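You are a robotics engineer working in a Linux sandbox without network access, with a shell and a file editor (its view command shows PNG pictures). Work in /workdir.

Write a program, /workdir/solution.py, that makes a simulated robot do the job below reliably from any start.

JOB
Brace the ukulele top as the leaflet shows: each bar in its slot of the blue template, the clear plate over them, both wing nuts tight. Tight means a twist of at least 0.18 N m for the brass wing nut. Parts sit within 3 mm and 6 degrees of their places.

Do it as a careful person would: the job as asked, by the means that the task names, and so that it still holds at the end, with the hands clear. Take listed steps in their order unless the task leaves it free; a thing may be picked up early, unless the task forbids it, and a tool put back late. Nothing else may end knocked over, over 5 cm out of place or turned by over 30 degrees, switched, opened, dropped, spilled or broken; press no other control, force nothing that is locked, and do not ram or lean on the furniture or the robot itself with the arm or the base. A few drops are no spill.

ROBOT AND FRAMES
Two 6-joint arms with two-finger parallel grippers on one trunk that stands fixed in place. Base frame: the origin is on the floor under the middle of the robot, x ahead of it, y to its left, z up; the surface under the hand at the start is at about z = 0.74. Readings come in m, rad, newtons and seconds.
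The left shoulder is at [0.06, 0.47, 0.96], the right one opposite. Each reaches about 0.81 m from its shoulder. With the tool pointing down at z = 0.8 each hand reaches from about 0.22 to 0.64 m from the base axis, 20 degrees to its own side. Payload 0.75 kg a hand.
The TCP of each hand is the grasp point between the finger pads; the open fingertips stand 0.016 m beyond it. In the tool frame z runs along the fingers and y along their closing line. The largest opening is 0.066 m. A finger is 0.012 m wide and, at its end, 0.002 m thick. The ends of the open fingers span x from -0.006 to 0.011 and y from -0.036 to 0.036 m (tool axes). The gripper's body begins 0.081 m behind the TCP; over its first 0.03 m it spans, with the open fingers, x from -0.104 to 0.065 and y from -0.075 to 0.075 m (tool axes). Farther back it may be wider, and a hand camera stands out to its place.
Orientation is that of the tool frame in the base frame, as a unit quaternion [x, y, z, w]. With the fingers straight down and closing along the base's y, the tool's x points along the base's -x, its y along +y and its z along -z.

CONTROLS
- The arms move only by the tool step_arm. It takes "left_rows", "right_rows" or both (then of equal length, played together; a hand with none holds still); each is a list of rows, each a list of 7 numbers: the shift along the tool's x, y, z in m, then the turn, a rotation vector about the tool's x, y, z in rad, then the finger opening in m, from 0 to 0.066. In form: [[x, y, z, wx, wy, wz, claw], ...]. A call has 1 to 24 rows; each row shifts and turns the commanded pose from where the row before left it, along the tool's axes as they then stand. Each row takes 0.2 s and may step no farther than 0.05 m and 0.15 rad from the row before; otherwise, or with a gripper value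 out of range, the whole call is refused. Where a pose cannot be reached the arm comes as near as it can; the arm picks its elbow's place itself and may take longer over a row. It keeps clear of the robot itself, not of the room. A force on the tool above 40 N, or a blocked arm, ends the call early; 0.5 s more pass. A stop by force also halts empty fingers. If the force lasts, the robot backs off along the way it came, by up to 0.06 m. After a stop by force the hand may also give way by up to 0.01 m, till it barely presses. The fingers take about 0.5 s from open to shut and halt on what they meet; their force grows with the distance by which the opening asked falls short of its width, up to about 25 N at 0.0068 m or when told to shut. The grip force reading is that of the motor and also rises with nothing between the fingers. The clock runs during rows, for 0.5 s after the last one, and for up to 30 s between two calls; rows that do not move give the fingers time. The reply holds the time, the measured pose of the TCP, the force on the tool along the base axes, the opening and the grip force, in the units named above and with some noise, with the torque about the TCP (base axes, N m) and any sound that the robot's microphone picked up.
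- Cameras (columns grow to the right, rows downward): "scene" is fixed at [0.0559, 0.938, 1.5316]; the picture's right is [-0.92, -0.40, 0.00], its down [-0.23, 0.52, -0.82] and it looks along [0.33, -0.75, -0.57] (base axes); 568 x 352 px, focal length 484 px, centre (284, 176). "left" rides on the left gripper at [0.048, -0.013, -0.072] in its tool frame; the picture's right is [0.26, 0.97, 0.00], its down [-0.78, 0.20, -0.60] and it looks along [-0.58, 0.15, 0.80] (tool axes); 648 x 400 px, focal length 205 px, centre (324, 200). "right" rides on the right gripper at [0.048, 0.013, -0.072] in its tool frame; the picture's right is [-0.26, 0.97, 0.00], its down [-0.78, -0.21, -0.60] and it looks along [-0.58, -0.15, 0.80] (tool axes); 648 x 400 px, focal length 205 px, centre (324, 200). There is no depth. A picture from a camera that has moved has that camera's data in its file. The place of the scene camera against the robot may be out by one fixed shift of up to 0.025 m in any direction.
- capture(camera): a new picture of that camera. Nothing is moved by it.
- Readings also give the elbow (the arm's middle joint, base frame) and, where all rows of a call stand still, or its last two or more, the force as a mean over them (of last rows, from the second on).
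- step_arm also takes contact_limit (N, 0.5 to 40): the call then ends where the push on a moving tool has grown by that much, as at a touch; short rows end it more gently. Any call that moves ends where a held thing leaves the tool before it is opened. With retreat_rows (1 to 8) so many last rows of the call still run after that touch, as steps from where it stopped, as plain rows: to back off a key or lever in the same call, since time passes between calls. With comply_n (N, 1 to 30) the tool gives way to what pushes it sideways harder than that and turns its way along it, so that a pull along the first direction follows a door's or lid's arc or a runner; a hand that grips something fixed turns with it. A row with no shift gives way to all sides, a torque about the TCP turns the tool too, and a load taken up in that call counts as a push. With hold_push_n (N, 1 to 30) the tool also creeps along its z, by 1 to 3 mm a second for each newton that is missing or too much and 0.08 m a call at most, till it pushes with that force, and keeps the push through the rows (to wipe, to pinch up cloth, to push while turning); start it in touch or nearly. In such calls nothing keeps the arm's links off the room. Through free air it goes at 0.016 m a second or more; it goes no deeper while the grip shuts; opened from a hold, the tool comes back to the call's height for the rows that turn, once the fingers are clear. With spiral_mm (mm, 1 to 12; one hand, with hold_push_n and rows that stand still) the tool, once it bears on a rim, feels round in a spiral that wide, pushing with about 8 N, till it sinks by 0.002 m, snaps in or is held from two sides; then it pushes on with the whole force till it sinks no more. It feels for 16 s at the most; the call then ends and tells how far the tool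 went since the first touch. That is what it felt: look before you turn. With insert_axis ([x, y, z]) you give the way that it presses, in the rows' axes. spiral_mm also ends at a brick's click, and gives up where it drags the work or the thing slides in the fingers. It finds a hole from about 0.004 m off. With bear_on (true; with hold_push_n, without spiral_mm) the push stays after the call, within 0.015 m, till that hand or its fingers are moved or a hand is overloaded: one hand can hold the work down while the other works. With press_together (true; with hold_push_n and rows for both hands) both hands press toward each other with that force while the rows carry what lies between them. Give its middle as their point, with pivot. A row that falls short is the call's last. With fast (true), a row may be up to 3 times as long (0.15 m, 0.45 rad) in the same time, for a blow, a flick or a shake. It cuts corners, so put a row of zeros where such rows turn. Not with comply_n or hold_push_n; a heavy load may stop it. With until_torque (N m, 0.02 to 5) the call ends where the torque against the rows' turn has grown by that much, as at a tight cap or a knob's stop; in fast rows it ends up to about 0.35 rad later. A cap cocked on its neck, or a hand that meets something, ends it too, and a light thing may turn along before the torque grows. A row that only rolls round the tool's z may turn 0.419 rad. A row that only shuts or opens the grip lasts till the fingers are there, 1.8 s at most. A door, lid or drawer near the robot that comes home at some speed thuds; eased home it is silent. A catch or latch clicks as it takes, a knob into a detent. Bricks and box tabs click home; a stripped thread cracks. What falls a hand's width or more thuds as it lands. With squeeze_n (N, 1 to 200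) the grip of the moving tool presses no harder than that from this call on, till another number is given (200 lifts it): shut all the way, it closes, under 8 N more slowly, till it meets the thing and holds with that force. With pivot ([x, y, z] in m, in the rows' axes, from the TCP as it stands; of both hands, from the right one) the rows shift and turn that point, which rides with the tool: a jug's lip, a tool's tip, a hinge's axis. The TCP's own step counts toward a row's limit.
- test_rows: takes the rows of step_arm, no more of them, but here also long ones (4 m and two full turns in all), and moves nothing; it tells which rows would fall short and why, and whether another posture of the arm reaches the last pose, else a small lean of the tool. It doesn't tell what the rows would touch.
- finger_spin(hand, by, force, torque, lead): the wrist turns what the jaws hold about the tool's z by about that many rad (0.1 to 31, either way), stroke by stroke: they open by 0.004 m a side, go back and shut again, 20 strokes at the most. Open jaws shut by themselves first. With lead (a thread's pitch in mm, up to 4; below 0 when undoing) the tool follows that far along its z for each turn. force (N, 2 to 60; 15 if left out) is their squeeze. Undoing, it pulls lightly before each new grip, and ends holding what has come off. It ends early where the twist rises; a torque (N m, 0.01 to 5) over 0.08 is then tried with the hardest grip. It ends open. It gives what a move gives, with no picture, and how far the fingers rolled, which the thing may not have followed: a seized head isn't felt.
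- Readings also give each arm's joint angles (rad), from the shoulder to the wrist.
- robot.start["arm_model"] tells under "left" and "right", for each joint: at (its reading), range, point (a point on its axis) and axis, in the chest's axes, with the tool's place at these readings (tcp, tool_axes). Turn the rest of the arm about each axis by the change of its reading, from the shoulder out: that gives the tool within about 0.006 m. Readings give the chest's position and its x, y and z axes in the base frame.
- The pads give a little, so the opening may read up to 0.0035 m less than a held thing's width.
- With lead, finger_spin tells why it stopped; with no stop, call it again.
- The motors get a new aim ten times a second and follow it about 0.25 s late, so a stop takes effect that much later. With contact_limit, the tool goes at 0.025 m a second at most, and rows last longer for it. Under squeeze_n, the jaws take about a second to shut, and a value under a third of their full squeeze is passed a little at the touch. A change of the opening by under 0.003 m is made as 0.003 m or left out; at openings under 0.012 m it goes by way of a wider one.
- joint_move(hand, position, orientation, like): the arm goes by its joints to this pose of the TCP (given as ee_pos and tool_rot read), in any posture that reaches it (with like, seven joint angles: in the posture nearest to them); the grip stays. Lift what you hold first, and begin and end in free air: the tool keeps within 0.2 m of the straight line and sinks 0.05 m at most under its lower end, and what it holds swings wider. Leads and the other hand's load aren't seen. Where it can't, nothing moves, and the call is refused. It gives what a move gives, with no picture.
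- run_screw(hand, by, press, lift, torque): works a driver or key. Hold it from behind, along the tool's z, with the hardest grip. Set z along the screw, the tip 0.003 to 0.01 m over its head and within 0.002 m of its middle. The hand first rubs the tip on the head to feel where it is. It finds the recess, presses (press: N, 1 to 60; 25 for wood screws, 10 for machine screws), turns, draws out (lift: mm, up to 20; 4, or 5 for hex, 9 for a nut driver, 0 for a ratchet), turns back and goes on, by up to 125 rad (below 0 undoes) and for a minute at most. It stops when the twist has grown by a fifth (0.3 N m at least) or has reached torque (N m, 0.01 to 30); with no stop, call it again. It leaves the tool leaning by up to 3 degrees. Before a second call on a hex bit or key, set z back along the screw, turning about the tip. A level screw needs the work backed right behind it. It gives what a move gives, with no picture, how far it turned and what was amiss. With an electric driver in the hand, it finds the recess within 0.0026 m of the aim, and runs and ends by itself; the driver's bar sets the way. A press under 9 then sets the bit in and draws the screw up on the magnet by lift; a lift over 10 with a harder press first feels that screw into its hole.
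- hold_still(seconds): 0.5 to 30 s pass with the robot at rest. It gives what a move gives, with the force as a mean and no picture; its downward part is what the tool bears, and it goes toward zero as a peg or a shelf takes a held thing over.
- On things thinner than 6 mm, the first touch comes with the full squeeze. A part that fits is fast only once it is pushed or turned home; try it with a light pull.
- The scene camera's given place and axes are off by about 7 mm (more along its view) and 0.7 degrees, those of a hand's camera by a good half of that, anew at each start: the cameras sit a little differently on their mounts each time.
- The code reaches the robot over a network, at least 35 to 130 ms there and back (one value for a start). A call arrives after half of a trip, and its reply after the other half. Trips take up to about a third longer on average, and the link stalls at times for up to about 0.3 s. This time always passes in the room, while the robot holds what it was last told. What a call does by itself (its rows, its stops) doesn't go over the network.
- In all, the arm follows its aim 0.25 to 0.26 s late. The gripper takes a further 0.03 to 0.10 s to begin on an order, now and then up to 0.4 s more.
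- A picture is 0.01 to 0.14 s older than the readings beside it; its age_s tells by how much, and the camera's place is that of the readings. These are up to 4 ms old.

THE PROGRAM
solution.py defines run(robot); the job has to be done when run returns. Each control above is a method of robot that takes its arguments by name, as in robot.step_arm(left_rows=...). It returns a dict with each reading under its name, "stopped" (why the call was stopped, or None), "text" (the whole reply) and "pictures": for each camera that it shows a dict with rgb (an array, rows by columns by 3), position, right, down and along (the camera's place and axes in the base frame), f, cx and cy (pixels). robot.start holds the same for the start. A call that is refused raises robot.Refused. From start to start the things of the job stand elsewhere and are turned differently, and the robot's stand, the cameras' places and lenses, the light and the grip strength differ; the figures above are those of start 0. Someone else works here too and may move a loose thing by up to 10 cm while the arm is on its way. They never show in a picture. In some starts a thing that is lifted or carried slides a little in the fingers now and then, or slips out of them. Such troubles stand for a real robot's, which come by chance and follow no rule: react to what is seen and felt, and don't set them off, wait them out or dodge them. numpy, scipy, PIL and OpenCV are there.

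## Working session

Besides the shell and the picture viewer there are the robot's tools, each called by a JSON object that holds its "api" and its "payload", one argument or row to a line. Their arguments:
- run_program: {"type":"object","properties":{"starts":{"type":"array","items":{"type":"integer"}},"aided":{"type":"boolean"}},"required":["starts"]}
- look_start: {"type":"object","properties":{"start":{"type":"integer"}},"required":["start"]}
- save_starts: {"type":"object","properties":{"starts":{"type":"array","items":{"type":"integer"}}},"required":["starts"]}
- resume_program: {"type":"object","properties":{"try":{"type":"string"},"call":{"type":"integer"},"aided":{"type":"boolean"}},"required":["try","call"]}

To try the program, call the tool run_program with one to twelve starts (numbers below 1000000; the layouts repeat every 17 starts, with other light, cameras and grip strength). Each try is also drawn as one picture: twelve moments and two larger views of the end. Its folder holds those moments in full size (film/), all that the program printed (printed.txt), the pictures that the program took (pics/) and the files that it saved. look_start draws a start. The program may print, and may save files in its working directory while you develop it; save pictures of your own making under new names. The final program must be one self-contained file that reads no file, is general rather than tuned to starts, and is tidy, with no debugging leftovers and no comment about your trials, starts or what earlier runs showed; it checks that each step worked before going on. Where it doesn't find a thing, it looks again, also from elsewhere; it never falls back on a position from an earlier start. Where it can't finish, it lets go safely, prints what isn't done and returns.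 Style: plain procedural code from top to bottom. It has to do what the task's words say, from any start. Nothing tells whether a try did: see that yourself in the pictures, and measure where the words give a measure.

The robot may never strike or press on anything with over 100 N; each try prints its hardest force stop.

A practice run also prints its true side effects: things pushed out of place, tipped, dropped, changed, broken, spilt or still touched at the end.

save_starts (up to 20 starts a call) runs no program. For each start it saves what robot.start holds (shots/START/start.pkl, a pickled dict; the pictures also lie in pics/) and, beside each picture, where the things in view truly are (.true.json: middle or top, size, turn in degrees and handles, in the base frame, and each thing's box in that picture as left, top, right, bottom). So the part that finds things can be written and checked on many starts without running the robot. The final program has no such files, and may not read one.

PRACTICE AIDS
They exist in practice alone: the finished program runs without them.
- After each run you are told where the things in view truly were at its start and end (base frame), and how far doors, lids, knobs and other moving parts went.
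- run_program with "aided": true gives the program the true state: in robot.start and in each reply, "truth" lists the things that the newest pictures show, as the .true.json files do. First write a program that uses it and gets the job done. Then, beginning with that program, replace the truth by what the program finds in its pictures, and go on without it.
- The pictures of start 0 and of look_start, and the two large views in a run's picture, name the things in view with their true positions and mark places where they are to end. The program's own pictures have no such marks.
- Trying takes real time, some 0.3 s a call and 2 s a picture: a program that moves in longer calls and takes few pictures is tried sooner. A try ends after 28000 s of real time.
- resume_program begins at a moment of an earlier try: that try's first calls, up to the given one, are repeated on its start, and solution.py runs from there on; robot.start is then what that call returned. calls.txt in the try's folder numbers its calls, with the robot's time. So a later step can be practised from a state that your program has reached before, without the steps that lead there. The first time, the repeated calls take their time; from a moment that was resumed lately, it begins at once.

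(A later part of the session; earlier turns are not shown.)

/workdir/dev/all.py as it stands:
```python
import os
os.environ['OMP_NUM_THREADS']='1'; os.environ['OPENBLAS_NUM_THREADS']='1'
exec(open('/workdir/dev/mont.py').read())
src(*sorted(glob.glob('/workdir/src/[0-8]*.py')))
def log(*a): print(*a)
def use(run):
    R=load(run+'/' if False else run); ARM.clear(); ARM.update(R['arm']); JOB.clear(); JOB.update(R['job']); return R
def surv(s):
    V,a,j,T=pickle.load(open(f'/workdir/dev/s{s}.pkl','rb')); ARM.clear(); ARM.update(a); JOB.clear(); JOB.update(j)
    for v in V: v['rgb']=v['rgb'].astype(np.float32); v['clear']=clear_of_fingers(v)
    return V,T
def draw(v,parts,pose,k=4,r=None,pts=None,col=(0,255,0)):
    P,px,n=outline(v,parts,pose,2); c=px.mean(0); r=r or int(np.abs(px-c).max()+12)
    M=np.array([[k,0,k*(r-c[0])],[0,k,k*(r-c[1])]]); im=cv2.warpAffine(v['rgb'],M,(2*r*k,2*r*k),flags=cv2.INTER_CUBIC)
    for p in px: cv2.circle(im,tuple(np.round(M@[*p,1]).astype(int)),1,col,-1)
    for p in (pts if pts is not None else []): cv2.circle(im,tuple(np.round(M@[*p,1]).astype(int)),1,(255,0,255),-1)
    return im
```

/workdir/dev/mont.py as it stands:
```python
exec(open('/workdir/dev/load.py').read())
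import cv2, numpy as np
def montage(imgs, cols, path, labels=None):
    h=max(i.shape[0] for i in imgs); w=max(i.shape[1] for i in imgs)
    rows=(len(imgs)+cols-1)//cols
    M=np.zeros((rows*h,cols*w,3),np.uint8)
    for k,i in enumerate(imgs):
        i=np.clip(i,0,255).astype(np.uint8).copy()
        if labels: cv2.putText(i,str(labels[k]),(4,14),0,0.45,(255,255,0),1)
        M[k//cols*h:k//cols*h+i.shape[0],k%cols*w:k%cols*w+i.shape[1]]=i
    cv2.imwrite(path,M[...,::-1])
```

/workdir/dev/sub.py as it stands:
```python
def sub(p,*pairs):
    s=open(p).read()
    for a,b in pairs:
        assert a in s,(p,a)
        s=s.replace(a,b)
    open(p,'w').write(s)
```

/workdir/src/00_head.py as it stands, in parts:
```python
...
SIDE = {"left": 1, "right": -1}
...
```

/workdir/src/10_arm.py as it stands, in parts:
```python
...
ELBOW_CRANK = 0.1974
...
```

```bash
cd /workdir && grep -v -E "calib|stops so far|stroke|twist" runs/024_start54/log.txt | grep -v " down "| cut -c1-230 | head -80
```

```text
[304 662s] study plate (175.4,0.4,24.1 y89.8 p-0.2 r-0.2) 0.848 (175,0,20 y-90 T0)
[304 662s] plan plate 0.64 left (3.4,0.0,10.0 y180.0 p0.0 r180.0) 36.0 15.0
[307 671s] refine plate (175.2,-1.5,24.6 y90.0 p1.2 r-0.3) 0.925 [-0.26 -1.87  0.45] (175,0,20 y-90 T0)
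[312 680s] gap plate 19.6 [-0.2  -0.6  -0.32] [-0.4  0.7  5.3]
[316 685s] grip plate 0.912 [-0.14 -0.05 -1.34 12.56 18.66 -3.13] (174.6,-2.3,65.2 y90.2 p0.1 r-1.0) (175,-1,60 y-90 T0)
[316 685s] held plate 0.006
[321 703s] grip plate 0.804 [ 10.84  -0.04   0.08 -18.    22.37  -1.47] (-0.4,11.3,106.4 y-89.7 p-1.7 r1.0) (0,-1,101 y90 T1)
[321 703s] aim (0.3,-1.4,-0.8 y-0.3 p-0.1 r-0.1) (0,0,37 y-90 T0)
[328 723s] watched 3 0.803 (0.1,-1.5,106.4 y-89.7 p-0.5 r1.9) held (0.5,10.5,106.0 y-89.6 p-1.5 r1.2) jig (-0.0,-1.4,-0.0 y-0.2 p0.0 r0.0) (1,-3,101 y90 T1) (0,0,37 y-90 T0)
[328 723s] MARK aimed
[349 764s] watched 3 0.777 (-0.8,0.9,68.8 y-89.9 p-0.9 r-0.9) held (-1.9,3.5,67.1 y-90.1 p-0.4 r-0.3) jig (0.6,-3.0,-0.0 y0.0 p0.0 r0.0) (-1,1,62 y90 T2) (0,0,37 y-90 T0)
[349 764s] holes [ -0.93   0.91 -12.95  -0.61   0.95 -17.52]
[356 778s] plate laid 0.77 [0.49 0.3  2.88] (-0.2,-0.3,62.5 y-90.2 p0.2 r1.2) (1,-1,55 y90 T0)
[356 778s] MARK plate laid
[357 783s] MARK end
[357 783s] real time 171.007 cpu 19.135 MB 167.312
```

```bash
cd /workdir && grep -v -E "calib|candidate|stops so far| down |stroke|twist" runs/020_start55/log.txt | awk '/STEP slot 1/{f=1} f' | cut -c1-210 | head -75
```

```text
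[124 290s] STEP slot 1
[126 300s] STOPPED step_arm stopped in row 13 (left hand): the force on the tool passed its limit at 44 N (the readings are from after the stop); the commanded pose is now the measured one
[126 300s] SETBACK slot 1 the left arm stopped: stopped in row 13 (left hand): the force on the tool passed its limit at 44 N (the readings are from after the stop); the commanded pose is now the measured one
[130 308s] study short cross bar (252.7,289.5,4.2 y76.5 p0.9 r92.6) 0.81 (251,290,4 y76 T90)
[130 308s] plan short cross bar inf
[134 316s] bottle 0.493 (189.7,340.4,49.8 y-0.0 p0.9 r0.3) (190,340,50 y-90 T0)
[134 316s] bottle plan -2.638 (189.1,340.5,100.3 y170.0 p-14.0 r180.0) [-100.  385.   50.]
[141 328s] bottle gap 19.5
[149 346s] MARK bottle stood
[153 353s] study short cross bar (252.3,289.8,4.6 y76.0 p0.3 r92.8) 0.859 (251,290,4 y76 T90)
[153 353s] plan short cross bar inf
[153 353s] plan short cross bar 6.639 left (17.6,17.9,-4.6 y-37.3 p-39.8 r56.1) 46.081 3.72
[155 370s] refine short cross bar (252.3,289.3,4.4 y75.1 p-0.9 r90.1) 0.924 [-0.02 -0.52 -0.05] (251,290,4 y76 T90)
[163 383s] gap short cross bar 12.2 [-1.92 -1.18  0.13] [ 6.8 -2.2  2.1]
[170 394s] study short cross bar (268.5,291.6,7.2 y124.8 p0.6 r145.1) 0.47 (283,301,4 y122 T90)
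[175 407s] study short cross bar (269.0,289.4,3.6 y124.7 p-0.5 r89.1) -0.028 (332,338,4 y123 T90)
[175 407s] SETBACK slot 1 the short cross bar is not where it was seen
[296 664s] SETBACK slot 1 no short cross bar is to be seen
[298 703s] STOPPED step_arm stopped in row 15 (left hand): the force on the tool passed its limit at 59 N (the readings are from after the stop); the commanded pose is now the measured one
[298 703s] SETBACK slot 1 the left arm stopped: stopped in row 15 (left hand): the force on the tool passed its limit at 59 N (the readings are from after the stop); the commanded pose is now the measured one
[302 711s] bottle 0.469 (-99.3,385.3,48.2 y-0.0 p-0.2 r0.3) (-99,386,50 y-90 T0)
[302 711s] bottle plan -2.639 (-99.8,385.4,100.3 y170.0 p-14.0 r180.0) [189.66 340.43  50.  ]
[311 728s] bottle gap 19.5
[321 748s] MARK bottle stood
[322 753s] STEP slot 2
[326 761s] study long brace (70.0,237.8,13.0 y89.9 p-0.1 r-5.0) 0.887 (70,238,13 y-90 T0)
[326 761s] plan long brace 1.925 left (17.4,0.0,13.5 y180.0 p21.0 r180.0) 23.0 8.5
[329 771s] refine long brace (69.6,238.0,12.9 y90.0 p0.0 r3.7) 0.915 [-0.45  0.23 -0.64] (70,238,13 y-90 T0)
[335 780s] gap long brace 5.8 [ 1.01 -1.21  2.24] [-4.4  2.9  1.1]
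[338 783s] grip long brace 0.875 [  0.9    0.03   0.05   3.99 -11.21 -10.41] (69.8,236.3,55.3 y90.4 p0.7 r3.8) (71,237,56 y-89 T4)
[338 783s] held long brace 0.843
[340 786s] grip long brace 0.923 [-0.09 -0.02 -0.55 -3.81  1.25 -4.67] (-30.2,48.9,56.3 y89.2 p-0.0 r-0.4) (-30,49,57 y-91 T1)
[340 786s] aim (0.3,0.0,0.0 y-0.0 p0.2 r-0.6) (0,0,37 y-90 T0)
[345 795s]   above [-12.08  11.96   4.31] (19.3,-0.2,10.3 y179.1 p21.5 r-179.7)
[348 801s]   shut 5.8 [-10.03   7.32   4.21]
[349 802s]   pushed 6.1 [-8.47  5.85  4.34]
[361 828s] seated? 2 0.4 [0.4  0.31 0.34] (-4,51,41 y-89 T7) (0.7,43.3,36.4 y89.9 p0.0 r0.0)
[361 828s] SETBACK slot 2 the long brace did not drop into its slot
[368 844s] study long brace (0.3,42.7,32.4 y90.2 p-1.7 r7.0) 0.611 (-6,66,41 y-89 T0)
[372 852s] study long brace (-5.2,65.4,40.7 y91.2 p0.1 r-1.6) 0.7 (-6,66,41 y-89 T0)
[372 852s] plan long brace 1.106 right (-3.4,0.0,14.0 y0.0 p0.0 r180.0) 23.0 8.5
[374 866s] refine long brace (-5.6,66.1,40.5 y91.1 p-0.1 r-0.8) 0.872 [-0.42  0.73 -0.04] (-6,66,41 y-89 T0)
[379 875s] gap long brace 5.8 [0.98 0.13 2.8 ] [0.7 0.7 2. ]
[383 879s] grip long brace 0.903 [ 0.36  0.01 -0.39 -3.02  7.86 -0.66] (-5.5,68.6,86.8 y91.2 p0.8 r-1.2) (-5,69,87 y-89 T1)
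[383 879s] held long brace 0.066
[386 886s] grip long brace 0.9 [-0.33 -0.11  0.1   7.06 -8.26  5.23] (15.8,45.6,58.0 y-90.1 p-0.3 r0.4) (16,46,58 y90 T0)
[386 886s] aim (0.4,-0.7,0.2 y-0.3 p-0.2 r-0.4) (0,0,37 y-90 T0)
[390 892s]   above [-2.36  0.4   7.97] (-3.5,-0.1,10.9 y0.3 p0.0 r179.8)
[393 899s]   shut 5.8 [-1.76 -0.29  3.94]
[394 900s]   pushed 5.8 [ 0.33 -0.64  3.66]
[402 916s] seated? 2 0.753 [0.57 0.53 0.54] (1,43,36 y90 T0) (0.4,42.7,36.4 y89.7 p0.0 r0.0)
[402 916s] MARK bar seated
[402 916s] STEP slot 3
[407 929s] study long brace (110.0,264.8,12.7 y100.6 p-0.2 r-0.9) 0.912 (109,265,13 y101 T0)
[407 929s] plan long brace 5.611 left (5.3,0.0,14.1 y180.0 p7.0 r180.0) 23.0 8.5
[409 939s] refine long brace (109.4,264.7,13.0 y100.7 p-0.0 r-0.4) 0.896 [-0.65 -0.16 -0.48] (109,265,13 y101 T0)
[417 952s] gap long brace 5.8 [ 0.27 -1.85  3.55] [-3.6  3.1  2.9]
[421 956s] grip long brace 0.854 [ -0.     0.42   0.18 -32.43  -2.62  -6.01] (108.4,264.2,56.2 y100.8 p0.2 r1.8) (109,264,57 y101 T0)
[421 956s] held long brace inf
[421 956s] spot long brace 1.882 (38.3,219.2,13.5 y44.7 p0.0 r0.0)
[423 959s] grip long brace 0.934 [ 0.   -0.25 -0.52 34.21 -3.26  5.04] (30.7,228.3,27.9 y44.4 p0.5 r0.1) (31,228,29 y44 T0)
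[435 978s] study long brace (31.1,225.1,12.8 y44.9 p0.3 r-1.6) 0.899 (31,225,13 y45 T0)
[435 978s] plan long brace 3.405 left (-6.4,1.9,15.3 y-175.1 p-34.7 r-171.5) 24.532 8.5
[437 989s] refine long brace (31.0,225.7,13.2 y44.9 p-0.2 r-0.5) 0.877 [-0.1   0.6  -0.29] (31,225,13 y45 T0)
[445 1002s] gap long brace 0.0 [-3.15 -1.73  3.5 ] [-5.1  6.7 23.6]
[447 1004s] SETBACK slot 3 the fingers missed the long brace
[453 1016s] study long brace (39.4,217.1,19.6 y36.6 p-6.5 r-129.9) 0.215 (52,207,10 y57 T90)
[457 1022s] study long brace (49.7,209.1,16.2 y49.8 p-6.0 r-56.7) 0.39 (52,207,10 y57 T90)
[457 1022s] SETBACK slot 3 the long brace is not where it was seen
[463 1044s] study long brace (-101.7,293.4,11.6 y110.1 p-0.0 r-1.7) 0.862 (-102,294,13 y110 T0)
[463 1044s] plan long brace 2.82 left (-12.0,0.0,12.0 y0.0 p35.0 r180.0) 23.0 8.5
[465 1050s] refine long brace (-102.2,293.5,11.9 y109.8 p-0.3 r-1.1) 0.86 [-0.42  0.06 -1.58] (-102,294,13 y110 T0)
[473 1063s] gap long brace 5.8 [ 1.47 -3.88  3.37] [-0.9  1.8  2.3]
[477 1067s] grip long brace 0.815 [-0.22  0.15 -1.03  9.16  0.7   2.16] (-102.1,290.4,55.0 y109.8 p-0.7 r-0.2) (-102,290,57 y110 T1)
[477 1067s] held long brace 1.796
```

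```bash
cd /workdir && cat > dev/t52.py <<'EOF'
exec(open('/workdir/dev/all.py').read())
np.set_printoptions(precision=3,suppress=True,linewidth=200)
R=use(sys.argv[1]); o=R['origin']
for n in map(int,sys.argv[2:]):
    name,k,d=R['calls'][n-1]
    h='left' if 'left_rows' in k or k.get('camera')=='left' else 'right'
    rot=Rotation.from_quat(d[h+'_tool_rot']).as_matrix()
    a=d[h+'_joint angles']; m=-SIDE[h]
    q=np.array([m*a[0],np.pi/2-ELBOW_CRANK-a[1],a[3]-ELBOW_CRANK,m*a[4],a[5],m*a[6]])
    print(n,name,h,len(k.get(h+'_rows',[])),'world',((np.array(d[h+'_ee_pos'])-o)*1000).round(0),'z',rot[:,2].round(2),'x',rot[:,0].round(2),'q',q.round(2),'F',d[h+'_ft_force'],'elbow',np.round((np.array(d[h+'_elbow'])-o)*1000),d.get('stopped'))
EOF
python3 dev/t52.py 020_start55 123 124 125 126 127 128 129 130 163 164 165 166 167 168 169 170 171 172 173 174 175 296 297 298 299 340 341 342 343 344 345
```

```text
123 step_arm right 13 world [ 24. -53.  80.] z [-0.18 -0.47 -0.87] x [-0.65 -0.6   0.46] q [ 0.76  0.39  0.66 -0.22  1.77 -0.02] F [1.2, 0.9, 1.4] elbow [-148. -159.  335.] NoneTraceback (most recent call last):
  File "/workdir/dev/t52.py", line 7, in <module>
    rot=Rotation.from_quat(d[h+'_tool_rot']).as_matrix()
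                           ~^^^^^^^^^^^^^^^
KeyError: 'right_tool_rot'
```

View /workdir/runs/020_start55/film.png

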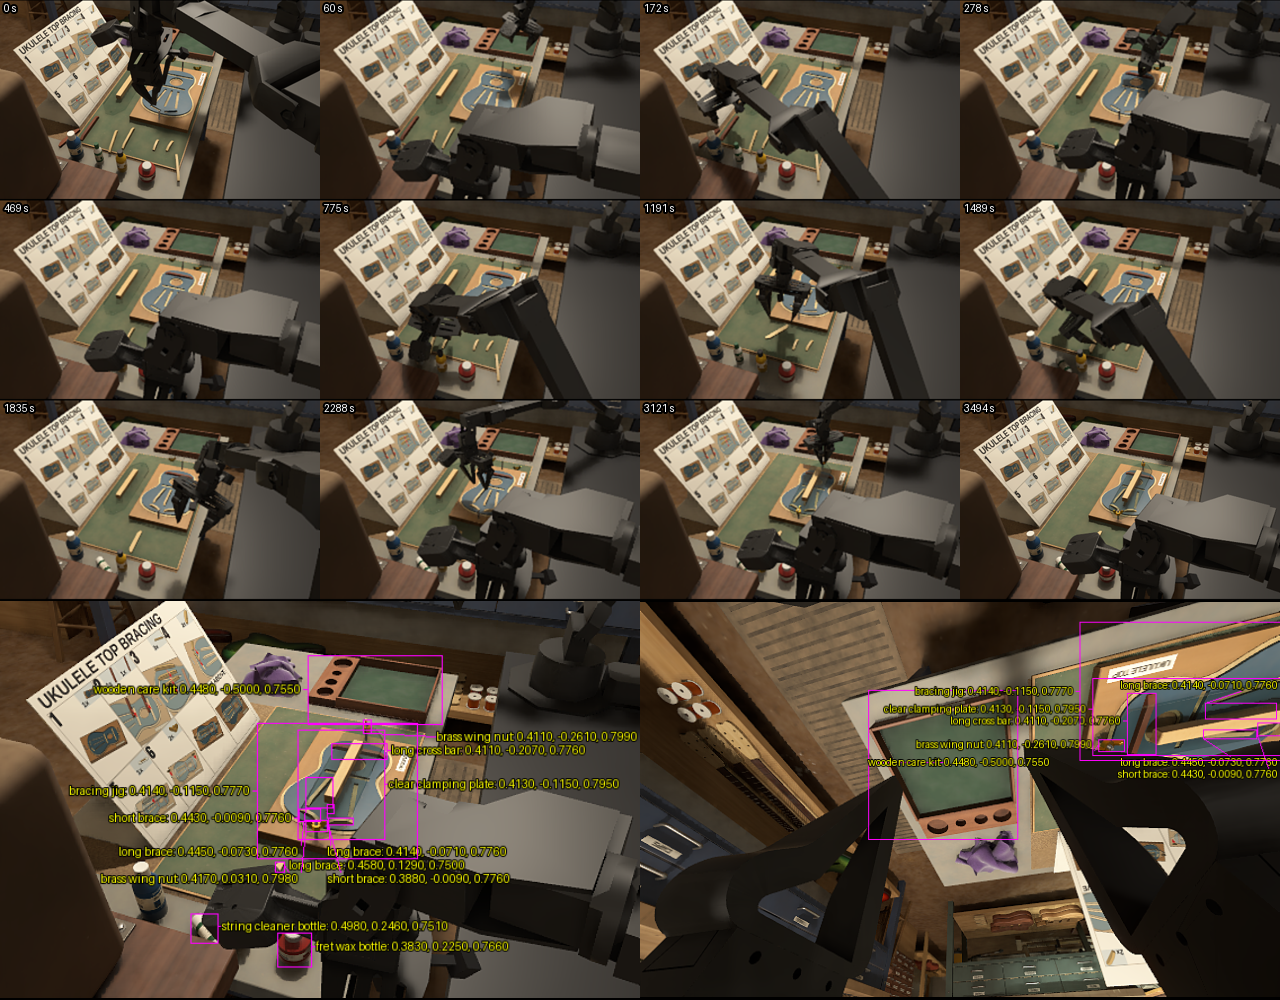

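```bash
cd /workdir && python3 - <<'EOF'
exec(open('dev/sub.py').read())
sub('dev/t52.py',("    h='left' if","    if name=='capture': continue\n    h='left' if"))
EOF
python3 dev/t52.py 020_start55 125 126 127 128 129 130 161 162 163 164 165 166 167 168 169 170 171 172 173 174 175 296 297 298 299 339 340 341 342 343 344 345 443 444 445 | cut -c1-220
```

```text
125 step_arm right 21 world [-125. -344.  262.] z [-0.01  0.01 -1.  ] x [-1.   -0.07  0.01] q [ 0.04  1.78  1.97  0.01  1.39 -0.03] F [4.8, 0.1, 1.1] elbow [-417. -357.  519.] None
126 step_arm left 24 world [ 18. 444. 289.] z [ 0.01  0.06 -1.  ] x [-1.    0.08 -0.01] q [-0.39  1.24  1.31  0.05  1.52 -0.31] F [-2.1, -1.1, 3.6] elbow [-261.  547.  509.] stopped in row 13 (left hand): the force on th
127 step_arm left 24 world [223. 258.  73.] z [ 0.55  0.15 -0.82] x [-0.6   0.75 -0.27] q [-0.65  0.27  0.5   0.56  1.03 -0.06] F [-10.8, 8.3, 1.8] elbow [-119.  406.  303.] None
129 step_arm left 5 world [215. 279.  89.] z [ 0.38 -0.   -0.93] x [-0.61  0.75 -0.25] q [-0.56  0.36  0.55  0.23  1.06  0.22] F [3.7, -3.1, -3.7] elbow [-110.  434.  330.] None
161 step_arm left 2 world [250. 302.  18.] z [ 0.34 -0.31 -0.89] x [-0.41  0.8  -0.44] q [-0.39  0.25  0.6  -0.22  0.78  0.79] F [-6.4, 2.4, 1.6] elbow [-79. 472. 296.] None
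162 step_arm left 2 world [251. 302.  18.] z [ 0.35 -0.31 -0.89] x [-0.41  0.8  -0.44] q [-0.39  0.25  0.6  -0.22  0.78  0.79] F [5.7, -2.1, 2.8] elbow [-79. 472. 296.] None
163 step_arm left 2 world [251. 303.  17.] z [ 0.35 -0.31 -0.89] x [-0.41  0.8  -0.44] q [-0.39  0.25  0.6  -0.22  0.77  0.79] F [6.8, -2.2, 2.1] elbow [-79. 472. 296.] None
164 step_arm left 1 world [252. 303.  18.] z [ 0.35 -0.31 -0.88] x [-0.41  0.8  -0.44] q [-0.39  0.25  0.6  -0.22  0.77  0.78] F [-12.0, 4.3, 1.6] elbow [-79. 472. 296.] None
165 step_arm left 2 world [252. 303.  18.] z [ 0.35 -0.31 -0.88] x [-0.41  0.8  -0.44] q [-0.39  0.25  0.6  -0.22  0.78  0.78] F [-1.2, 0.0, 1.0] elbow [-79. 472. 296.] None
166 step_arm left 6 world [253. 305.  53.] z [ 0.35 -0.3  -0.89] x [-0.43  0.79 -0.43] q [-0.39  0.31  0.58 -0.2   0.85  0.75] F [6.3, -2.1, -5.1] elbow [-83. 474. 313.] None
167 step_arm left 5 world [257. 301.  67.] z [ 0.31 -0.27 -0.91] x [-0.6   0.69 -0.41] q [-0.4   0.24  0.38 -0.14  1.02  0.49] F [-14.3, 5.8, 1.6] elbow [-79. 470. 292.] None
169 step_arm left 18 world [252. 293.  74.] z [ 0.51 -0.03 -0.86] x [-0.83 -0.3  -0.47] q [-0.52  0.34  0.59  0.3   0.85 -0.96] F [2.2, -0.6, 1.6] elbow [-102.  443.  321.] None
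171 step_arm left 24 world [244. 308.  76.] z [ 0.21 -0.26 -0.94] x [ 0.15  0.96 -0.23] q [-0.39  0.2   0.26 -0.17  1.22  1.35] F [-2.1, 0.9, 1.5] elbow [-75. 473. 282.] None
172 step_arm left 1 world [244. 308.  76.] z [ 0.21 -0.26 -0.94] x [ 0.15  0.96 -0.23] q [-0.39  0.2   0.26 -0.17  1.22  1.35] F [-4.3, 0.7, 1.5] elbow [-75. 473. 282.] None
174 step_arm left 19 world [236. 275.  84.] z [ 0.51  0.09 -0.85] x [-0.81  0.39 -0.44] q [-0.59  0.29  0.48  0.44  1.02 -0.38] F [3.9, -3.2, 1.3] elbow [-110.  421.  309.] None
297 step_arm right 16 world [-122. -346.  264.] z [-0.02  0.01 -1.  ] x [-1.   -0.07  0.02] q [ 0.03  1.76  1.95  0.01  1.4  -0.04] F [5.5, -1.1, 1.2] elbow [-412. -357.  520.] None
298 step_arm left 24 world [ 69. 429. 281.] z [ 0.01  0.05 -1.  ] x [-0.82  0.58  0.02] q [-0.38  1.05  1.07  0.05  1.56  0.24] F [-0.4, -0.3, 5.8] elbow [-211.  529.  485.] stopped in row 15 (left hand): the force on th
299 step_arm left 14 world [-34. 351. 123.] z [-0.51  0.44 -0.74] x [-0.63  0.4   0.67] q [-0.65  0.59  1.    0.04  1.9  -0.05] F [-8.3, 5.0, 0.8] elbow [-151.  430.  390.] None
339 step_arm left 11 world [-33.  66.  64.] z [ 0.01 -0.34 -0.94] x [-0.1  -0.94  0.33] q [-0.96  0.47  0.84 -0.23  0.93 -2.32] F [0.9, -1.8, 2.6] elbow [-196.  362.  359.] None
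341 step_arm left 7 world [-16.  70.  47.] z [ 0.01 -0.34 -0.94] x [-0.1  -0.94  0.33] q [-0.93  0.42  0.79 -0.25  0.93 -2.28] F [-5.6, 6.8, 3.7] elbow [-185.  361.  344.] None
342 step_arm left 7 world [-15.  73.  47.] z [-0.01 -0.32 -0.95] x [-0.09 -0.94  0.32] q [-0.92  0.4   0.76 -0.25  0.97 -2.28] F [-3.9, 3.9, 15.1] elbow [-183.  361.  341.] None
343 step_arm left 7 world [-15.  73.  47.] z [-0.   -0.32 -0.95] x [-0.1  -0.94  0.32] q [-0.92  0.41  0.76 -0.24  0.97 -2.28] F [-2.8, 2.3, 14.5] elbow [-184.  361.  342.] None
344 step_arm left 7 world [-15.  73.  47.] z [-0.   -0.32 -0.95] x [-0.1  -0.94  0.32] q [-0.92  0.41  0.77 -0.24  0.96 -2.28] F [-6.8, 4.5, 14.9] elbow [-184.  361.  343.] None
345 step_arm left 2 world [-15.  73.  47.] z [-0.   -0.32 -0.95] x [-0.1  -0.94  0.32] q [-0.92  0.41  0.77 -0.24  0.96 -2.28] F [-9.3, 10.2, 18.0] elbow [-184.  362.  342.] None
443 step_arm left 2 world [ 30. 218.  40.] z [ 0.53  0.33 -0.78] x [-0.55 -0.57 -0.61] q [-1.    0.51  1.12  0.78  1.09 -2.17] F [-12.0, 11.2, 28.9] elbow [-209.  360.  368.] None
444 step_arm left 2 world [ 32. 217.  40.] z [ 0.53  0.33 -0.78] x [-0.54 -0.58 -0.61] q [-1.    0.5   1.1   0.77  1.1  -2.17] F [-12.7, 14.2, 30.5] elbow [-208.  359.  367.] None
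445 step_arm left 2 world [ 30. 217.  29.] z [ 0.51  0.33 -0.79] x [-0.57 -0.56 -0.6 ] q [-1.    0.48  1.09  0.76  1.09 -2.14] F [-5.1, 6.7, 23.6] elbow [-206.  357.  361.] None
```

```bash
cd /workdir && grep -v -E "calib|candidate|stops so far| down |stroke|twist" runs/020_start55/log.txt | awk -F'[][ s]' '$3>1150 && $3<1850' | cut -c1-190 | head -70
```

```text
[524 1157s]   above [-0.68 -0.87  5.41] (-0.1,-0.4,13.2 y0.3 p-8.8 r-178.7)
[527 1164s]   shut 6.1 [-2.85  0.03  3.09]
[528 1166s]   pushed 5.8 [-1.61 -0.83  3.15]
[536 1181s] seated? 3 0.863 [0.54 0.57 0.62] (33,42,36 y-100 T0) (32.2,41.4,36.4 y79.9 p0.0 r0.0)
[536 1181s] MARK bar seated
[536 1181s] STEP slot 4
[560 1251s] study long brace (53.1,206.6,10.1 y57.4 p0.0 r-86.9) 0.849 (53,207,10 y57 T90)
[560 1251s] plan long brace 10.629 left (13.8,-14.1,0.0 y-173.0 p0.0 r90.0) 29.0 5.5
[562 1271s] refine long brace (52.8,207.0,9.9 y57.3 p0.2 r-89.5) 0.981 [-0.23  0.4  -0.61] (53,207,10 y57 T90)
[570 1284s] gap long brace 0.0 [-6.68  0.9  -5.61] [-0.5  1.8 26.2]
[572 1287s] SETBACK slot 4 the fingers missed the long brace
[578 1299s] study long brace (60.6,201.7,10.9 y48.6 p-0.2 r-54.1) 0.759 (61,201,10 y49 T90)
[578 1299s] plan long brace 18.836 left (7.1,-11.2,7.9 y5.7 p-4.0 r-124.8) 30.664 2.275
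[580 1316s] refine long brace (60.9,198.5,7.8 y48.2 p-1.5 r-51.7) 0.809 [ 0.28 -3.18 -3.18] (61,201,10 y49 T90)
[588 1328s] gap long brace 5.8 [-3.66  0.51 -4.47] [ 3.7 -4.  23.5]
[592 1332s] grip long brace 0.822 [ 2.1   0.55 -1.1  19.89  6.93  4.04] (62.9,200.4,50.0 y48.0 p-1.0 r4.4) (63,202,53 y48 T4)
[592 1332s] held long brace inf
[592 1332s] spot long brace 0.663 (38.6,239.1,13.5 y89.9 p0.0 r0.0)
[594 1336s] grip long brace 0.932 [ 0.05 -0.09 -0.25 13.47  8.99  1.06] (32.6,249.9,24.7 y90.2 p2.1 r3.0) (32,251,28 y91 T4)
[606 1355s] study long brace (36.7,242.0,12.9 y90.7 p-0.3 r-1.8) 0.949 (36,242,13 y91 T0)
[606 1355s] plan long brace 1.95 left (-7.2,0.0,13.9 y0.0 p14.0 r180.0) 23.0 8.5
[608 1362s] refine long brace (36.7,241.7,13.0 y90.7 p0.1 r-0.4) 0.864 [ 0.02 -0.24 -0.45] (36,242,13 y91 T0)
[616 1375s] gap long brace 12.2 [-0.96 -7.04  3.98] [-4.6  7.1 13.3]
[620 1378s]   slid? 0.449 [ -8.25   0.01   3.46  12.91 529.01  -7.37]
[620 1378s] grip long brace 0.467 [  0.45  -1.35  -0.86 155.71  -1.43  16.7 ] (32.4,236.7,55.3 y91.9 p-0.3 r9.1) (34,237,53 y91 T91)
[620 1378s] held long brace inf
[620 1378s] spot long brace 5.841 (38.6,259.1,13.5 y44.9 p0.0 r0.0)
[622 1382s]   slid? 0.553 [ -0.23   0.57  -2.15 127.59  70.42  34.64]
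[622 1382s] grip long brace 0.62 [ -0.05   1.08  -0.84 208.12  23.44  60.03] (33.9,269.2,20.7 y45.0 p1.8 r14.7) (35,269,18 y45 T84)
[628 1392s] STOPPED step_arm stopped in row 2 (left hand): the force on the tool passed its limit at 40 N (the readings are from after the stop); the commanded pose is now the measured one
[628 1392s] SETBACK slot 4 the left arm stopped: stopped in row 2 (left hand): the force on the tool passed its limit at 40 N (the readings are from after the stop); the commanded pose is no
[631 1395s] held long brace inf
[631 1395s] spot long brace inf None
[631 1395s] MARK before hand-over
[631 1395s] meeting 2.989 (20.9,93.0,142.4 y-78.2 p23.1 r20.9) (48.3,0.0,9.7 y180.0 p49.0 r180.0) (0.1,2.7,7.7 y4.0 p12.3 r158.2)
[635 1412s]   slid? 0.376 [ -4.78   0.32  -0.91 -29.92 153.79 -23.05]
[635 1412s] grip long brace 0.521 [ 1.33 -0.36 -0.71 75.46  2.76 24.54] (17.4,90.5,129.4 y-77.7 p22.2 r22.1) (17,89,125 y-78 T87)
[637 1416s] offered 0.77 (17.2,89.8,129.8 y-77.8 p22.2 r22.2) (17.4,88.5,131.4 y-79.6 p23.4 r36.6) (17,89,125 y-78 T87)
[637 1416s] MARK offered
[641 1423s] gap long brace 0.0 [ 0.55 -1.72 -0.8 ] [-3.3 -3.2  1.1]
[644 1429s] SETBACK slot 4 the other hand missed the long brace
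[645 1430s] held long brace inf
[645 1430s] spot long brace inf None
[645 1430s] MARK before hand-over
[645 1430s] meeting 2.604 (21.3,92.4,143.8 y-78.7 p23.3 r25.6) (48.3,0.0,9.7 y180.0 p49.0 r180.0) (-1.0,2.6,6.7 y5.3 p11.6 r153.6)
[647 1434s]   slid? 0.565 [-1.28 -0.03 -0.92 -8.72 19.29 -5.76]
[647 1434s] grip long brace 0.56 [-1.23  0.02 -0.4   3.72  1.91 -0.09] (16.5,89.3,128.8 y-77.6 p22.4 r22.2) (17,87,125 y-78 T87)
[649 1438s] offered 0.385 (16.4,89.3,128.4 y-77.6 p22.4 r22.2) (18.4,87.7,128.6 y-80.2 p22.3 r27.2) (17,87,124 y-78 T87)
[649 1438s] MARK offered
[654 1446s] gap long brace 0.0 [ 0.26 -1.39 -1.11] [-5.7 -4.7  0.8]
[657 1454s] SETBACK slot 4 the other hand missed the long brace
[658 1455s] spot long brace inf None
[661 1466s]   slid? 0.739 [ -0.24   0.61   2.44 -27.33 -62.86   0.37]
[661 1466s] grip long brace 0.696 [ -0.42   0.47   1.21 -51.28 -16.81 -10.2 ] (31.3,245.3,21.5 y92.4 p1.0 r-1.2) (33,246,19 y91 T67)
[670 1483s] STEP slot 5
[674 1492s] study short brace (-16.9,236.1,11.8 y89.9 p0.1 r-0.2) 0.945 (-17,237,13 y-90 T0)
[674 1492s] plan short brace 1.387 left (9.9,0.0,13.9 y180.0 p14.0 r180.0) 23.0 8.5
[677 1503s] refine short brace (-17.6,236.8,12.1 y89.9 p0.1 r3.2) 0.851 [-0.76  0.73 -1.43] (-17,237,13 y-90 T0)
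[684 1515s] gap short brace 5.8 [-1.05  0.5   0.82] [ 2.1 -1.4  3.5]
[688 1519s] grip short brace 0.876 [  0.98   0.85   0.25 -77.19  -6.01 -40.47] (-16.7,236.9,53.4 y91.2 p1.0 r8.0) (-16,237,55 y-90 T3)
[688 1519s] held short brace 0.451
[691 1529s] grip short brace 0.9 [-0.03 -0.02  0.01 19.33 -4.18 -2.14] (25.0,91.9,54.5 y160.7 p0.2 r-1.5) (25,93,56 y-21 T5)
[691 1529s] aim (2.6,-1.3,0.3 y-0.1 p0.3 r-0.2) (2,-1,37 y-90 T0)
[696 1538s]   above [-1.56 -0.5   5.08] (10.5,-0.2,13.1 y177.4 p14.8 r-176.0)
[699 1544s]   shut 5.8 [0.46 1.04 1.62]
[700 1546s]   pushed 5.8 [1.01 1.5  2.08]
[710 1570s] seated? 5 0.812 [0.68 0.63 0.49] (31,105,36 y-20 T0) (29.5,104.0,36.4 y-20.1 p0.0 r0.0)
[710 1570s] MARK bar seated
[710 1570s] STEP slot 6
[714 1577s] study short brace (-57.8,226.2,12.0 y79.7 p0.2 r-0.6) 0.906 (-58,227,13 y-100 T0)
```

```bash
cd /workdir && cat > dev/t53.py <<'EOF'
exec(open('/workdir/dev/all.py').read())
np.set_printoptions(precision=3,suppress=True,linewidth=200)
R=use(sys.argv[1]); o=R['origin']; name=sys.argv[2]; last=None
for v in R['views']:
    t=[(tuple(((np.array(x['centre'])-o)*1000).round()),round(x['yaw']),x['tilt']) for x in v['truth'] if x['name']==name]
    if t and t!=last: print(v['n'],v['hand'],[(tuple(map(int,a)),b,c) for a,b,c in t]); last=t
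EOF
python3 dev/t53.py 020_start55 "short cross bar"; python3 dev/t53.py 020_start55 "string cleaner bottle"; cat > dev/t54.py <<'EOF'
exec(open('/workdir/dev/all.py').read())
R=use(sys.argv[1]); ns=[int(a) for a in sys.argv[2:]]
montage([v['rgb'] for v in R['views'] if v['n'] in ns],2,'v/a.png',[v['n'] for v in R['views'] if v['n'] in ns])
EOF
python3 dev/t54.py 020_start55 155 168 170 173; grep -n "STOPPED\|out of reach" runs/020_start*/log.txt | grep -v "SETBACK\|torque" | cut -c1-260
```

```text
1 left [((251, 290, 4), 76, 90)]
168 left [((268, 290, 4), 125, 90)]
170 left [((283, 301, 4), 122, 90)]
173 left [((332, 338, 4), 123, 90)]
1 left [((115, 340, 42), -90, 0)]
547 left [((85, 361, 11), -123, 89)]
runs/020_start52/log.txt:320:[559 1118s] STOPPED step_arm stopped in row 2 (right hand): the force on the tool passed its limit at 46 N (the readings are from after the stop); the commanded pose is now the measured one
runs/020_start54/log.txt:85:[106 279s] TEXT step_arm left hand out of reach, approached as far as the arm can: row 15 (row 15: the arm would meet the robot's body; short by 0.002 m and 0.105 rad)
runs/020_start55/log.txt:74:[126 300s] STOPPED step_arm stopped in row 13 (left hand): the force on the tool passed its limit at 44 N (the readings are from after the stop); the commanded pose is now the measured one
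runs/020_start55/log.txt:324:[298 703s] STOPPED step_arm stopped in row 15 (left hand): the force on the tool passed its limit at 59 N (the readings are from after the stop); the commanded pose is now the measured one
runs/020_start55/log.txt:717:[628 1392s] STOPPED step_arm stopped in row 2 (left hand): the force on the tool passed its limit at 40 N (the readings are from after the stop); the commanded pose is now the measured one
runs/020_start57/log.txt:161:[293 711s] STOPPED step_arm stopped in row 1 (left hand): the force on the tool passed its limit at 42 N (the readings are from after the stop); the commanded pose is now the measured one
runs/020_start57/log.txt:250:[366 864s] TEXT step_arm left hand out of reach, approached as far as the arm can: row 4 (row 4: the arm would meet the robot's body; short by 0.002 m and 0.07 rad) | stops so far: 1, the hardest at 42 N
runs/020_start57/log.txt:258:[373 882s] TEXT step_arm left hand out of reach, approached as far as the arm can: row 20 (row 20: the arm would meet the robot's body; short by 0.004 m and 0.0 rad) | stops so far: 1, the hardest at 42 N
runs/020_start57/log.txt:444:[512 1151s] TEXT step_arm right hand out of reach, approached as far as the arm can: row 1 (row 1: the arm can't take that pose from this posture; short by 0.0 m and 0.07 rad) | stops so far: 1, the hardest at 42 N
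runs/020_start60/log.txt:416:[710 1301s] STOPPED step_arm stopped in row 1 (left hand): the force on the tool passed its limit at 40 N (the readings are from after the stop); the commanded pose is now the measured one
runs/020_start65/log.txt:380:[748 1526s] TEXT step_arm left hand out of reach, approached as far as the arm can: row 1 (row 1: the arm can't take that pose from this posture; short by 0.0 m and 0.052 rad)
```

View /workdir/v/a.png

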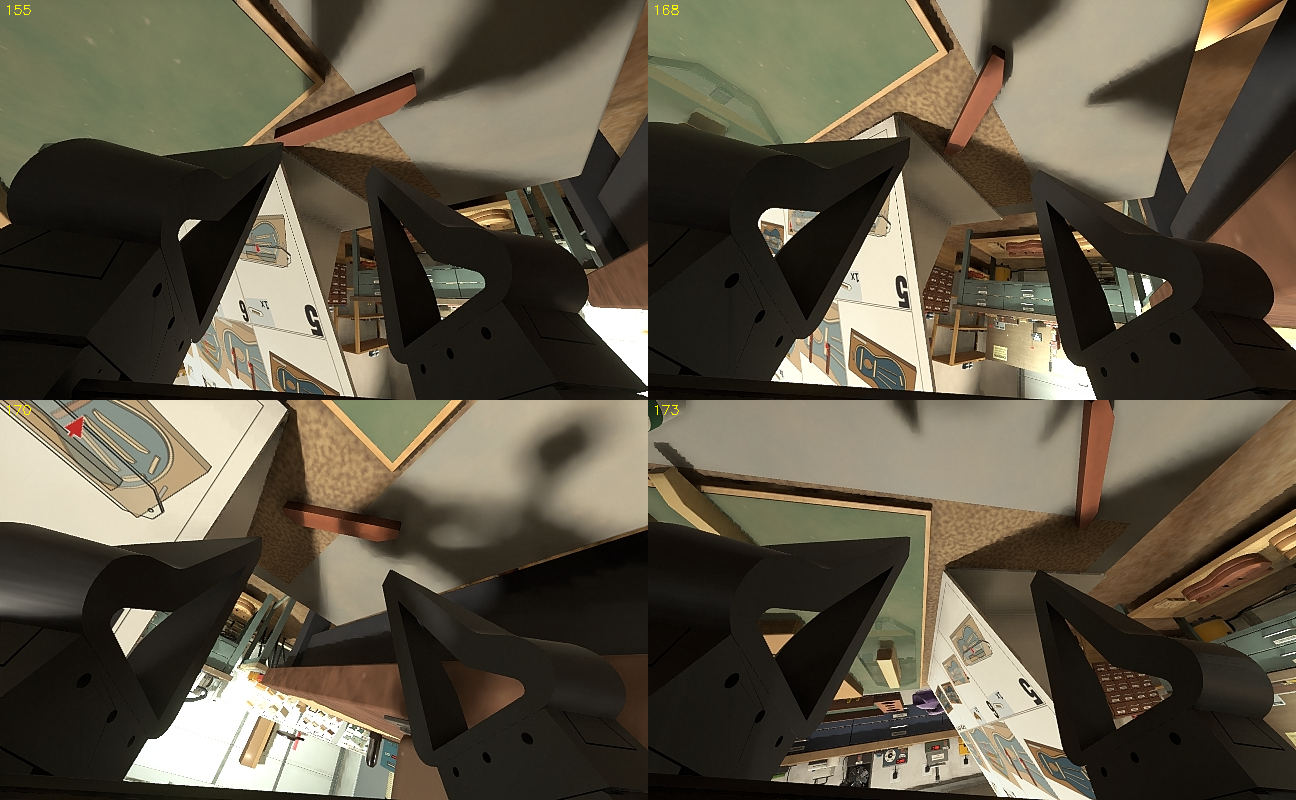

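```bash
cd /workdir && F='calib|candidate|stops so far: [0-9]*, the hardest at [0-9]* N$|stroke'; echo 52; grep -v -E "$F" runs/020_start52/log.txt | awk -F'[][ ]' '$2>=520 && $2<=575' | cut -c1-200; python3 dev/t52.py 020_start52 554 555 556 557 558 559 560 561| cut -c1-200; echo 57;  grep -v -E "$F" runs/020_start57/log.txt | awk -F'[][ ]' '$2>=262 && $2<=296' | cut -c1-200;python3 dev/t52.py 020_start57 288 289 290 291 292 293 294| cut -c1-200; echo 60; grep -v -E "$F" runs/020_start60/log.txt | awk -F'[][ ]' '$2>=698 && $2<=715' | cut -c1-200;python3 dev/t52.py 020_start60 706 707 708 709 710 711| cut -c1-200
```

```text
52
[520 1043s]   down 3.5 [-1.22 -0.06 -2.15] [-3.6 -1.7  1.8] -0.267
[521 1044s]   down 2.3 [-1.39  0.03 -1.52] [-6.3 -3.8  1.2] -0.208
[522 1046s]   down 1.1 [-1.27  0.08 -0.46] [-3.3 -3.   3.1] 0.62
[523 1046s]   down -0.1 [-1.    0.28  0.49] [-2.6 -0.8  2.2] 0.713
[524 1048s]   down -1.3 [-0.66  0.38 -0.15] [ 0.  -0.8  3.2] 0.751
[525 1048s]   down -2.5 [-0.47  0.59 -0.04] [0.3 0.1 2.3] 0.563
[526 1050s]   down -3.7 [-0.59  0.63 -0.18] [-0.6 -0.3  1.5] 0.314
[527 1050s]   down -4.9 [-0.6   0.53 -0.19] [-1.3 -1.   3.2] 0.735
[528 1052s]   down -7.0 [-0.36  0.8   0.28] [1.5 1.3 1.8] 0.544
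[529 1053s]   down -9.0 [-0.25  0.87  0.32] [0.1 0.1 3. ] 0.856
[535 1067s] nut seen 0.835 (-0.4,-146.3,66.5 y135.2 p-0.4 r-2.2) (0,-146,65 y134 T0)
[535 1067s] MARK nut on
[535 1067s] STEP left nut on
[540 1080s] study wing nut (124.9,-263.4,6.9 y155.2 p-0.0 r-124.8) 0.765 (125,-263,6 y-24 T125)
[540 1080s] plan wing nut 13.361 right (8.2,-10.9,-13.7 y33.8 p26.6 r-56.2) 26.725 5.5
[542 1087s] refine wing nut (125.2,-263.7,7.0 y154.9 p0.1 r-125.1) 0.929 [ 0.38 -0.34  0.57] (125,-263,6 y-24 T125)
[548 1097s] gap wing nut 8.4 [-1.66 -1.42 -1.15] [-2.4 -1.2  3.2]
[552 1100s]   slid? 0.624 [  1.19  -0.93   3.57  10.8  -88.86   8.05]
[552 1100s] grip wing nut 0.569 [ 3.52 -0.72  0.5  23.26  4.16 -2.57] (119.6,-264.0,46.7 y154.1 p0.8 r-81.6) (122,-264,46 y-25 T84)
[552 1100s] held wing nut inf
[552 1100s] spot wing nut 6.326 (-83.0,-219.9,18.2 y-174.8 p22.3 r-26.4)
[554 1110s]   slid? 0.739 [  -2.77    0.09    3.03  -36.94 -117.6     6.94]
[554 1110s] grip wing nut 0.739 [  -2.77    0.09    3.03  -36.94 -117.6     6.94] (-79.1,-217.4,44.0 y-167.2 p19.8 r-31.2) (-81,-216,45 y11 T37)
[559 1118s] STOPPED step_arm stopped in row 2 (right hand): the force on the tool passed its limit at 46 N (the readings are from after the stop); the commanded pose is now the measured one
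[559 1118s] TEXT step_arm stops so far: 1, the hardest at 46 N | stopped in row 2 (right hand): the force on the tool passed its limit at 46 N (the readings are from after the stop); the commanded pos
[559 1118s] SETBACK left nut on the right arm stopped: stopped in row 2 (right hand): the force on the tool passed its limit at 46 N (the readings are from after the stop); the commanded pose is now t
[562 1122s] held wing nut inf
[562 1122s] spot wing nut 6.272 (-43.0,-200.0,18.2 y-130.1 p19.2 r-28.6)
[564 1128s] grip wing nut 0.864 [-0.    0.17  0.1  -2.71 -0.7   1.6 ] (-41.4,-199.3,45.2 y-129.9 p18.5 r-29.0) (-44,-200,46 y49 T34)
[573 1146s] study wing nut (-51.1,-199.1,15.2 y45.5 p-0.3 r-0.3) 0.85 (-52,-199,15 y45 T0)
[573 1146s] plan wing nut 10.377 right (0.0,0.0,10.5 y180.0 p0.0 r180.0) 31.0 6.0
[575 1150s] refine wing nut (-50.9,-199.6,16.3 y44.6 p-0.0 r0.2) 0.779 [ 0.26 -0.48  0.79] (-52,-199,15 y45 T0)
555 step_arm right 7 world [ -93. -217.   32.] z [ 0.39 -0.72 -0.57] x [-0.82 -0.56  0.14] q [ 1.02  0.55  1.45 -0.8   1.38  0.82] F [-3.7, -4.9, 4.5] elbow [-268. -233.  381.] None
556 step_arm right 7 world [ -92. -218.   32.] z [ 0.39 -0.72 -0.57] x [-0.82 -0.55  0.14] q [ 1.02  0.55  1.45 -0.8   1.38  0.82] F [-5.6, -8.2, 9.6] elbow [-267. -233.  381.] None
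557 step_arm right 7 world [ -93. -218.   32.] z [ 0.38 -0.73 -0.57] x [-0.83 -0.55  0.14] q [ 1.02  0.55  1.45 -0.8   1.39  0.82] F [-9.1, -10.2, 17.1] elbow [-267. -233.  380.] None
558 step_arm right 4 world [ -93. -218.   32.] z [ 0.39 -0.73 -0.56] x [-0.83 -0.54  0.14] q [ 1.02  0.54  1.44 -0.81  1.4   0.83] F [-14.1, -15.4, 30.8] elbow [-267. -232.  379.] None
559 step_arm right 2 world [ -93. -218.   33.] z [ 0.39 -0.73 -0.56] x [-0.83 -0.54  0.14] q [ 1.03  0.54  1.44 -0.81  1.4   0.83] F [-0.9, -0.8, 2.8] elbow [-268. -231.  379.] stopped in row 2 (right
560 step_arm right 2 world [ -93. -218.   33.] z [ 0.39 -0.73 -0.56] x [-0.83 -0.54  0.14] q [ 1.03  0.54  1.44 -0.81  1.4   0.83] F [0.3, 1.0, 0.2] elbow [-268. -231.  379.] None
561 step_arm right 2 world [ -93. -218.   33.] z [ 0.39 -0.73 -0.56] x [-0.83 -0.54  0.14] q [ 1.03  0.54  1.44 -0.81  1.4   0.83] F [-0.2, 0.8, 0.4] elbow [-268. -231.  379.] None
57
[262 607s] study long brace (143.1,304.8,9.5 y-0.1 p1.2 r-52.3) 0.65 (143,306,6 y-180 T123)
[266 616s] study long brace (143.4,303.3,12.3 y-0.1 p1.1 r-109.3) 0.586 (143,306,6 y-180 T123)
[266 616s] plan long brace 19.035 left (-3.1,-11.4,-5.7 y-173.8 p-3.3 r62.2) 18.265 3.35
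[268 643s] refine long brace (143.2,302.7,16.6 y0.3 p0.2 r-109.0) 0.526 [-0.19 -0.58  4.31] (143,306,6 y-180 T123)
[273 652s] gap long brace 0.0 [ 0.15 -1.09  1.21] [0.1 0.6 1.8]
[275 655s] SETBACK slot 4 the fingers missed the long brace
[281 665s] study long brace (143.6,308.4,6.4 y-0.1 p-0.2 r-68.4) 0.653 (144,309,3 y179 T90)
[285 674s] study long brace (143.8,308.2,8.5 y-0.5 p-0.4 r-82.6) 0.634 (144,309,3 y179 T90)
[285 674s] plan long brace 15.928 left (-28.9,-12.8,-3.8 y-0.0 p0.0 r-69.0) 18.145 3.35
[288 704s] refine long brace (143.3,309.8,2.7 y-0.2 p-1.0 r-82.9) 0.979 [-0.52  1.58 -5.79] (144,309,3 y179 T90)
[293 711s] STOPPED step_arm stopped in row 1 (left hand): the force on the tool passed its limit at 42 N (the readings are from after the stop); the commanded pose is now the measured one
[293 711s] TEXT step_arm stops so far: 1, the hardest at 42 N | stopped in row 1 (left hand): the force on the tool passed its limit at 42 N (the readings are from after the stop); the commanded pose 
[293 711s] SETBACK slot 4 the left arm stopped: stopped in row 1 (left hand): the force on the tool passed its limit at 42 N (the readings are from after the stop); the commanded pose is now the measu
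289 step_arm left 7 world [111. 302.  27.] z [-0.03  0.43 -0.9 ] x [ 1.    0.02 -0.02] q [-0.54  0.74  1.57  0.43  1.05  2.33] F [-0.8, -0.2, 2.0] elbow [-60. 320. 427.] None
290 step_arm left 6 world [112. 302.  18.] z [-0.02  0.43 -0.9 ] x [ 1.    0.02 -0.02] q [-0.54  0.72  1.56  0.43  1.04  2.31] F [-12.9, 3.9, 22.7] elbow [-55. 318. 422.] None
291 step_arm left 2 world [113. 302.  18.] z [-0.02  0.43 -0.9 ] x [ 1.    0.02 -0.02] q [-0.54  0.72  1.55  0.43  1.04  2.31] F [-15.5, 4.7, 30.5] elbow [-55. 317. 421.] None
292 step_arm left 2 world [113. 301.  18.] z [-0.03  0.43 -0.9 ] x [ 1.    0.02 -0.02] q [-0.54  0.72  1.55  0.43  1.04  2.31] F [-12.7, 4.0, 34.2] elbow [-55. 317. 421.] None
293 step_arm left 2 world [113. 297.  13.] z [-0.01  0.43 -0.9 ] x [ 1.    0.01 -0.01] q [-0.55  0.7   1.55  0.44  1.02  2.31] F [0.3, 0.5, 4.1] elbow [-54. 314. 418.] stopped in row 1 (left hand): th
294 step_arm left 2 world [113. 297.  13.] z [-0.02  0.43 -0.9 ] x [ 1.    0.01 -0.02] q [-0.55  0.7   1.55  0.44  1.02  2.31] F [-0.4, 1.5, 0.4] elbow [-54. 314. 418.] None
60
[707 1290s] MARK nut snug
[707 1290s] STEP left tight
[710 1301s] STOPPED step_arm stopped in row 1 (left hand): the force on the tool passed its limit at 40 N (the readings are from after the stop); the commanded pose is now the measured one
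[710 1301s] TEXT step_arm stops so far: 1, the hardest at 40 N | stopped in row 1 (left hand): the force on the tool passed its limit at 40 N (the readings are from after the stop); the commanded pose
[710 1301s] SETBACK left tight the left arm stopped: stopped in row 1 (left hand): the force on the tool passed its limit at 40 N (the readings are from after the stop); the commanded pose is now the 
[714 1309s] nut seen 0.889 (-0.4,146.0,64.0 y45.7 p0.3 r-0.3) (-2,147,64 y-134 T0)
[714 1309s] MARK nut on
706 step_arm right 2 world [   0. -152.   72.] z [-0.07 -0.   -1.  ] x [ 0.85 -0.52 -0.06] q [ 0.77  0.36  0.56  0.05  1.43 -1.83] F [-7.9, -7.5, 0.7] elbow [-198. -356.  329.] None
707 step_arm right 6 world [  -2. -152.  107.] z [-0.08 -0.   -1.  ] x [ 0.85 -0.52 -0.07] q [ 0.77  0.4   0.5   0.05  1.52 -1.83] F [1.5, 0.0, -3.9] elbow [-200. -359.  338.] None
708 step_arm right 20 world [-171. -515.  262.] z [-0.04  0.04 -1.  ] x [-1.    0.01  0.04] q [0.13 1.74 1.94 0.05 1.41 0.13] F [4.8, 0.9, 2.5] elbow [-453. -562.  522.] None
709 step_arm left 24 world [ 20. 129. 106.] z [-0.44  0.29 -0.85] x [-0.75  0.41  0.52] q [-0.55  0.21  0.23  0.02  2.1  -0.04] F [-27.8, 17.3, -0.1] elbow [-148.  228.  283.] None
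710 step_arm left 4 world [ 30. 123. 120.] z [-0.38  0.26 -0.89] x [-0.78  0.43  0.46] q [-0.55  0.22  0.18  0.02  2.09 -0.03] F [-12.4, 9.0, -0.2] elbow [-149.  228.  286.] stopped in row 1 (left han
711 step_arm left 11 world [ 29. 153.  96.] z [-0.5   0.19 -0.84] x [-0.69 -0.68  0.26] q [-0.47  0.23  0.31 -0.06  2.05 -1.19] F [8.8, -4.2, -1.1] elbow [-138.  250.  289.] None
```

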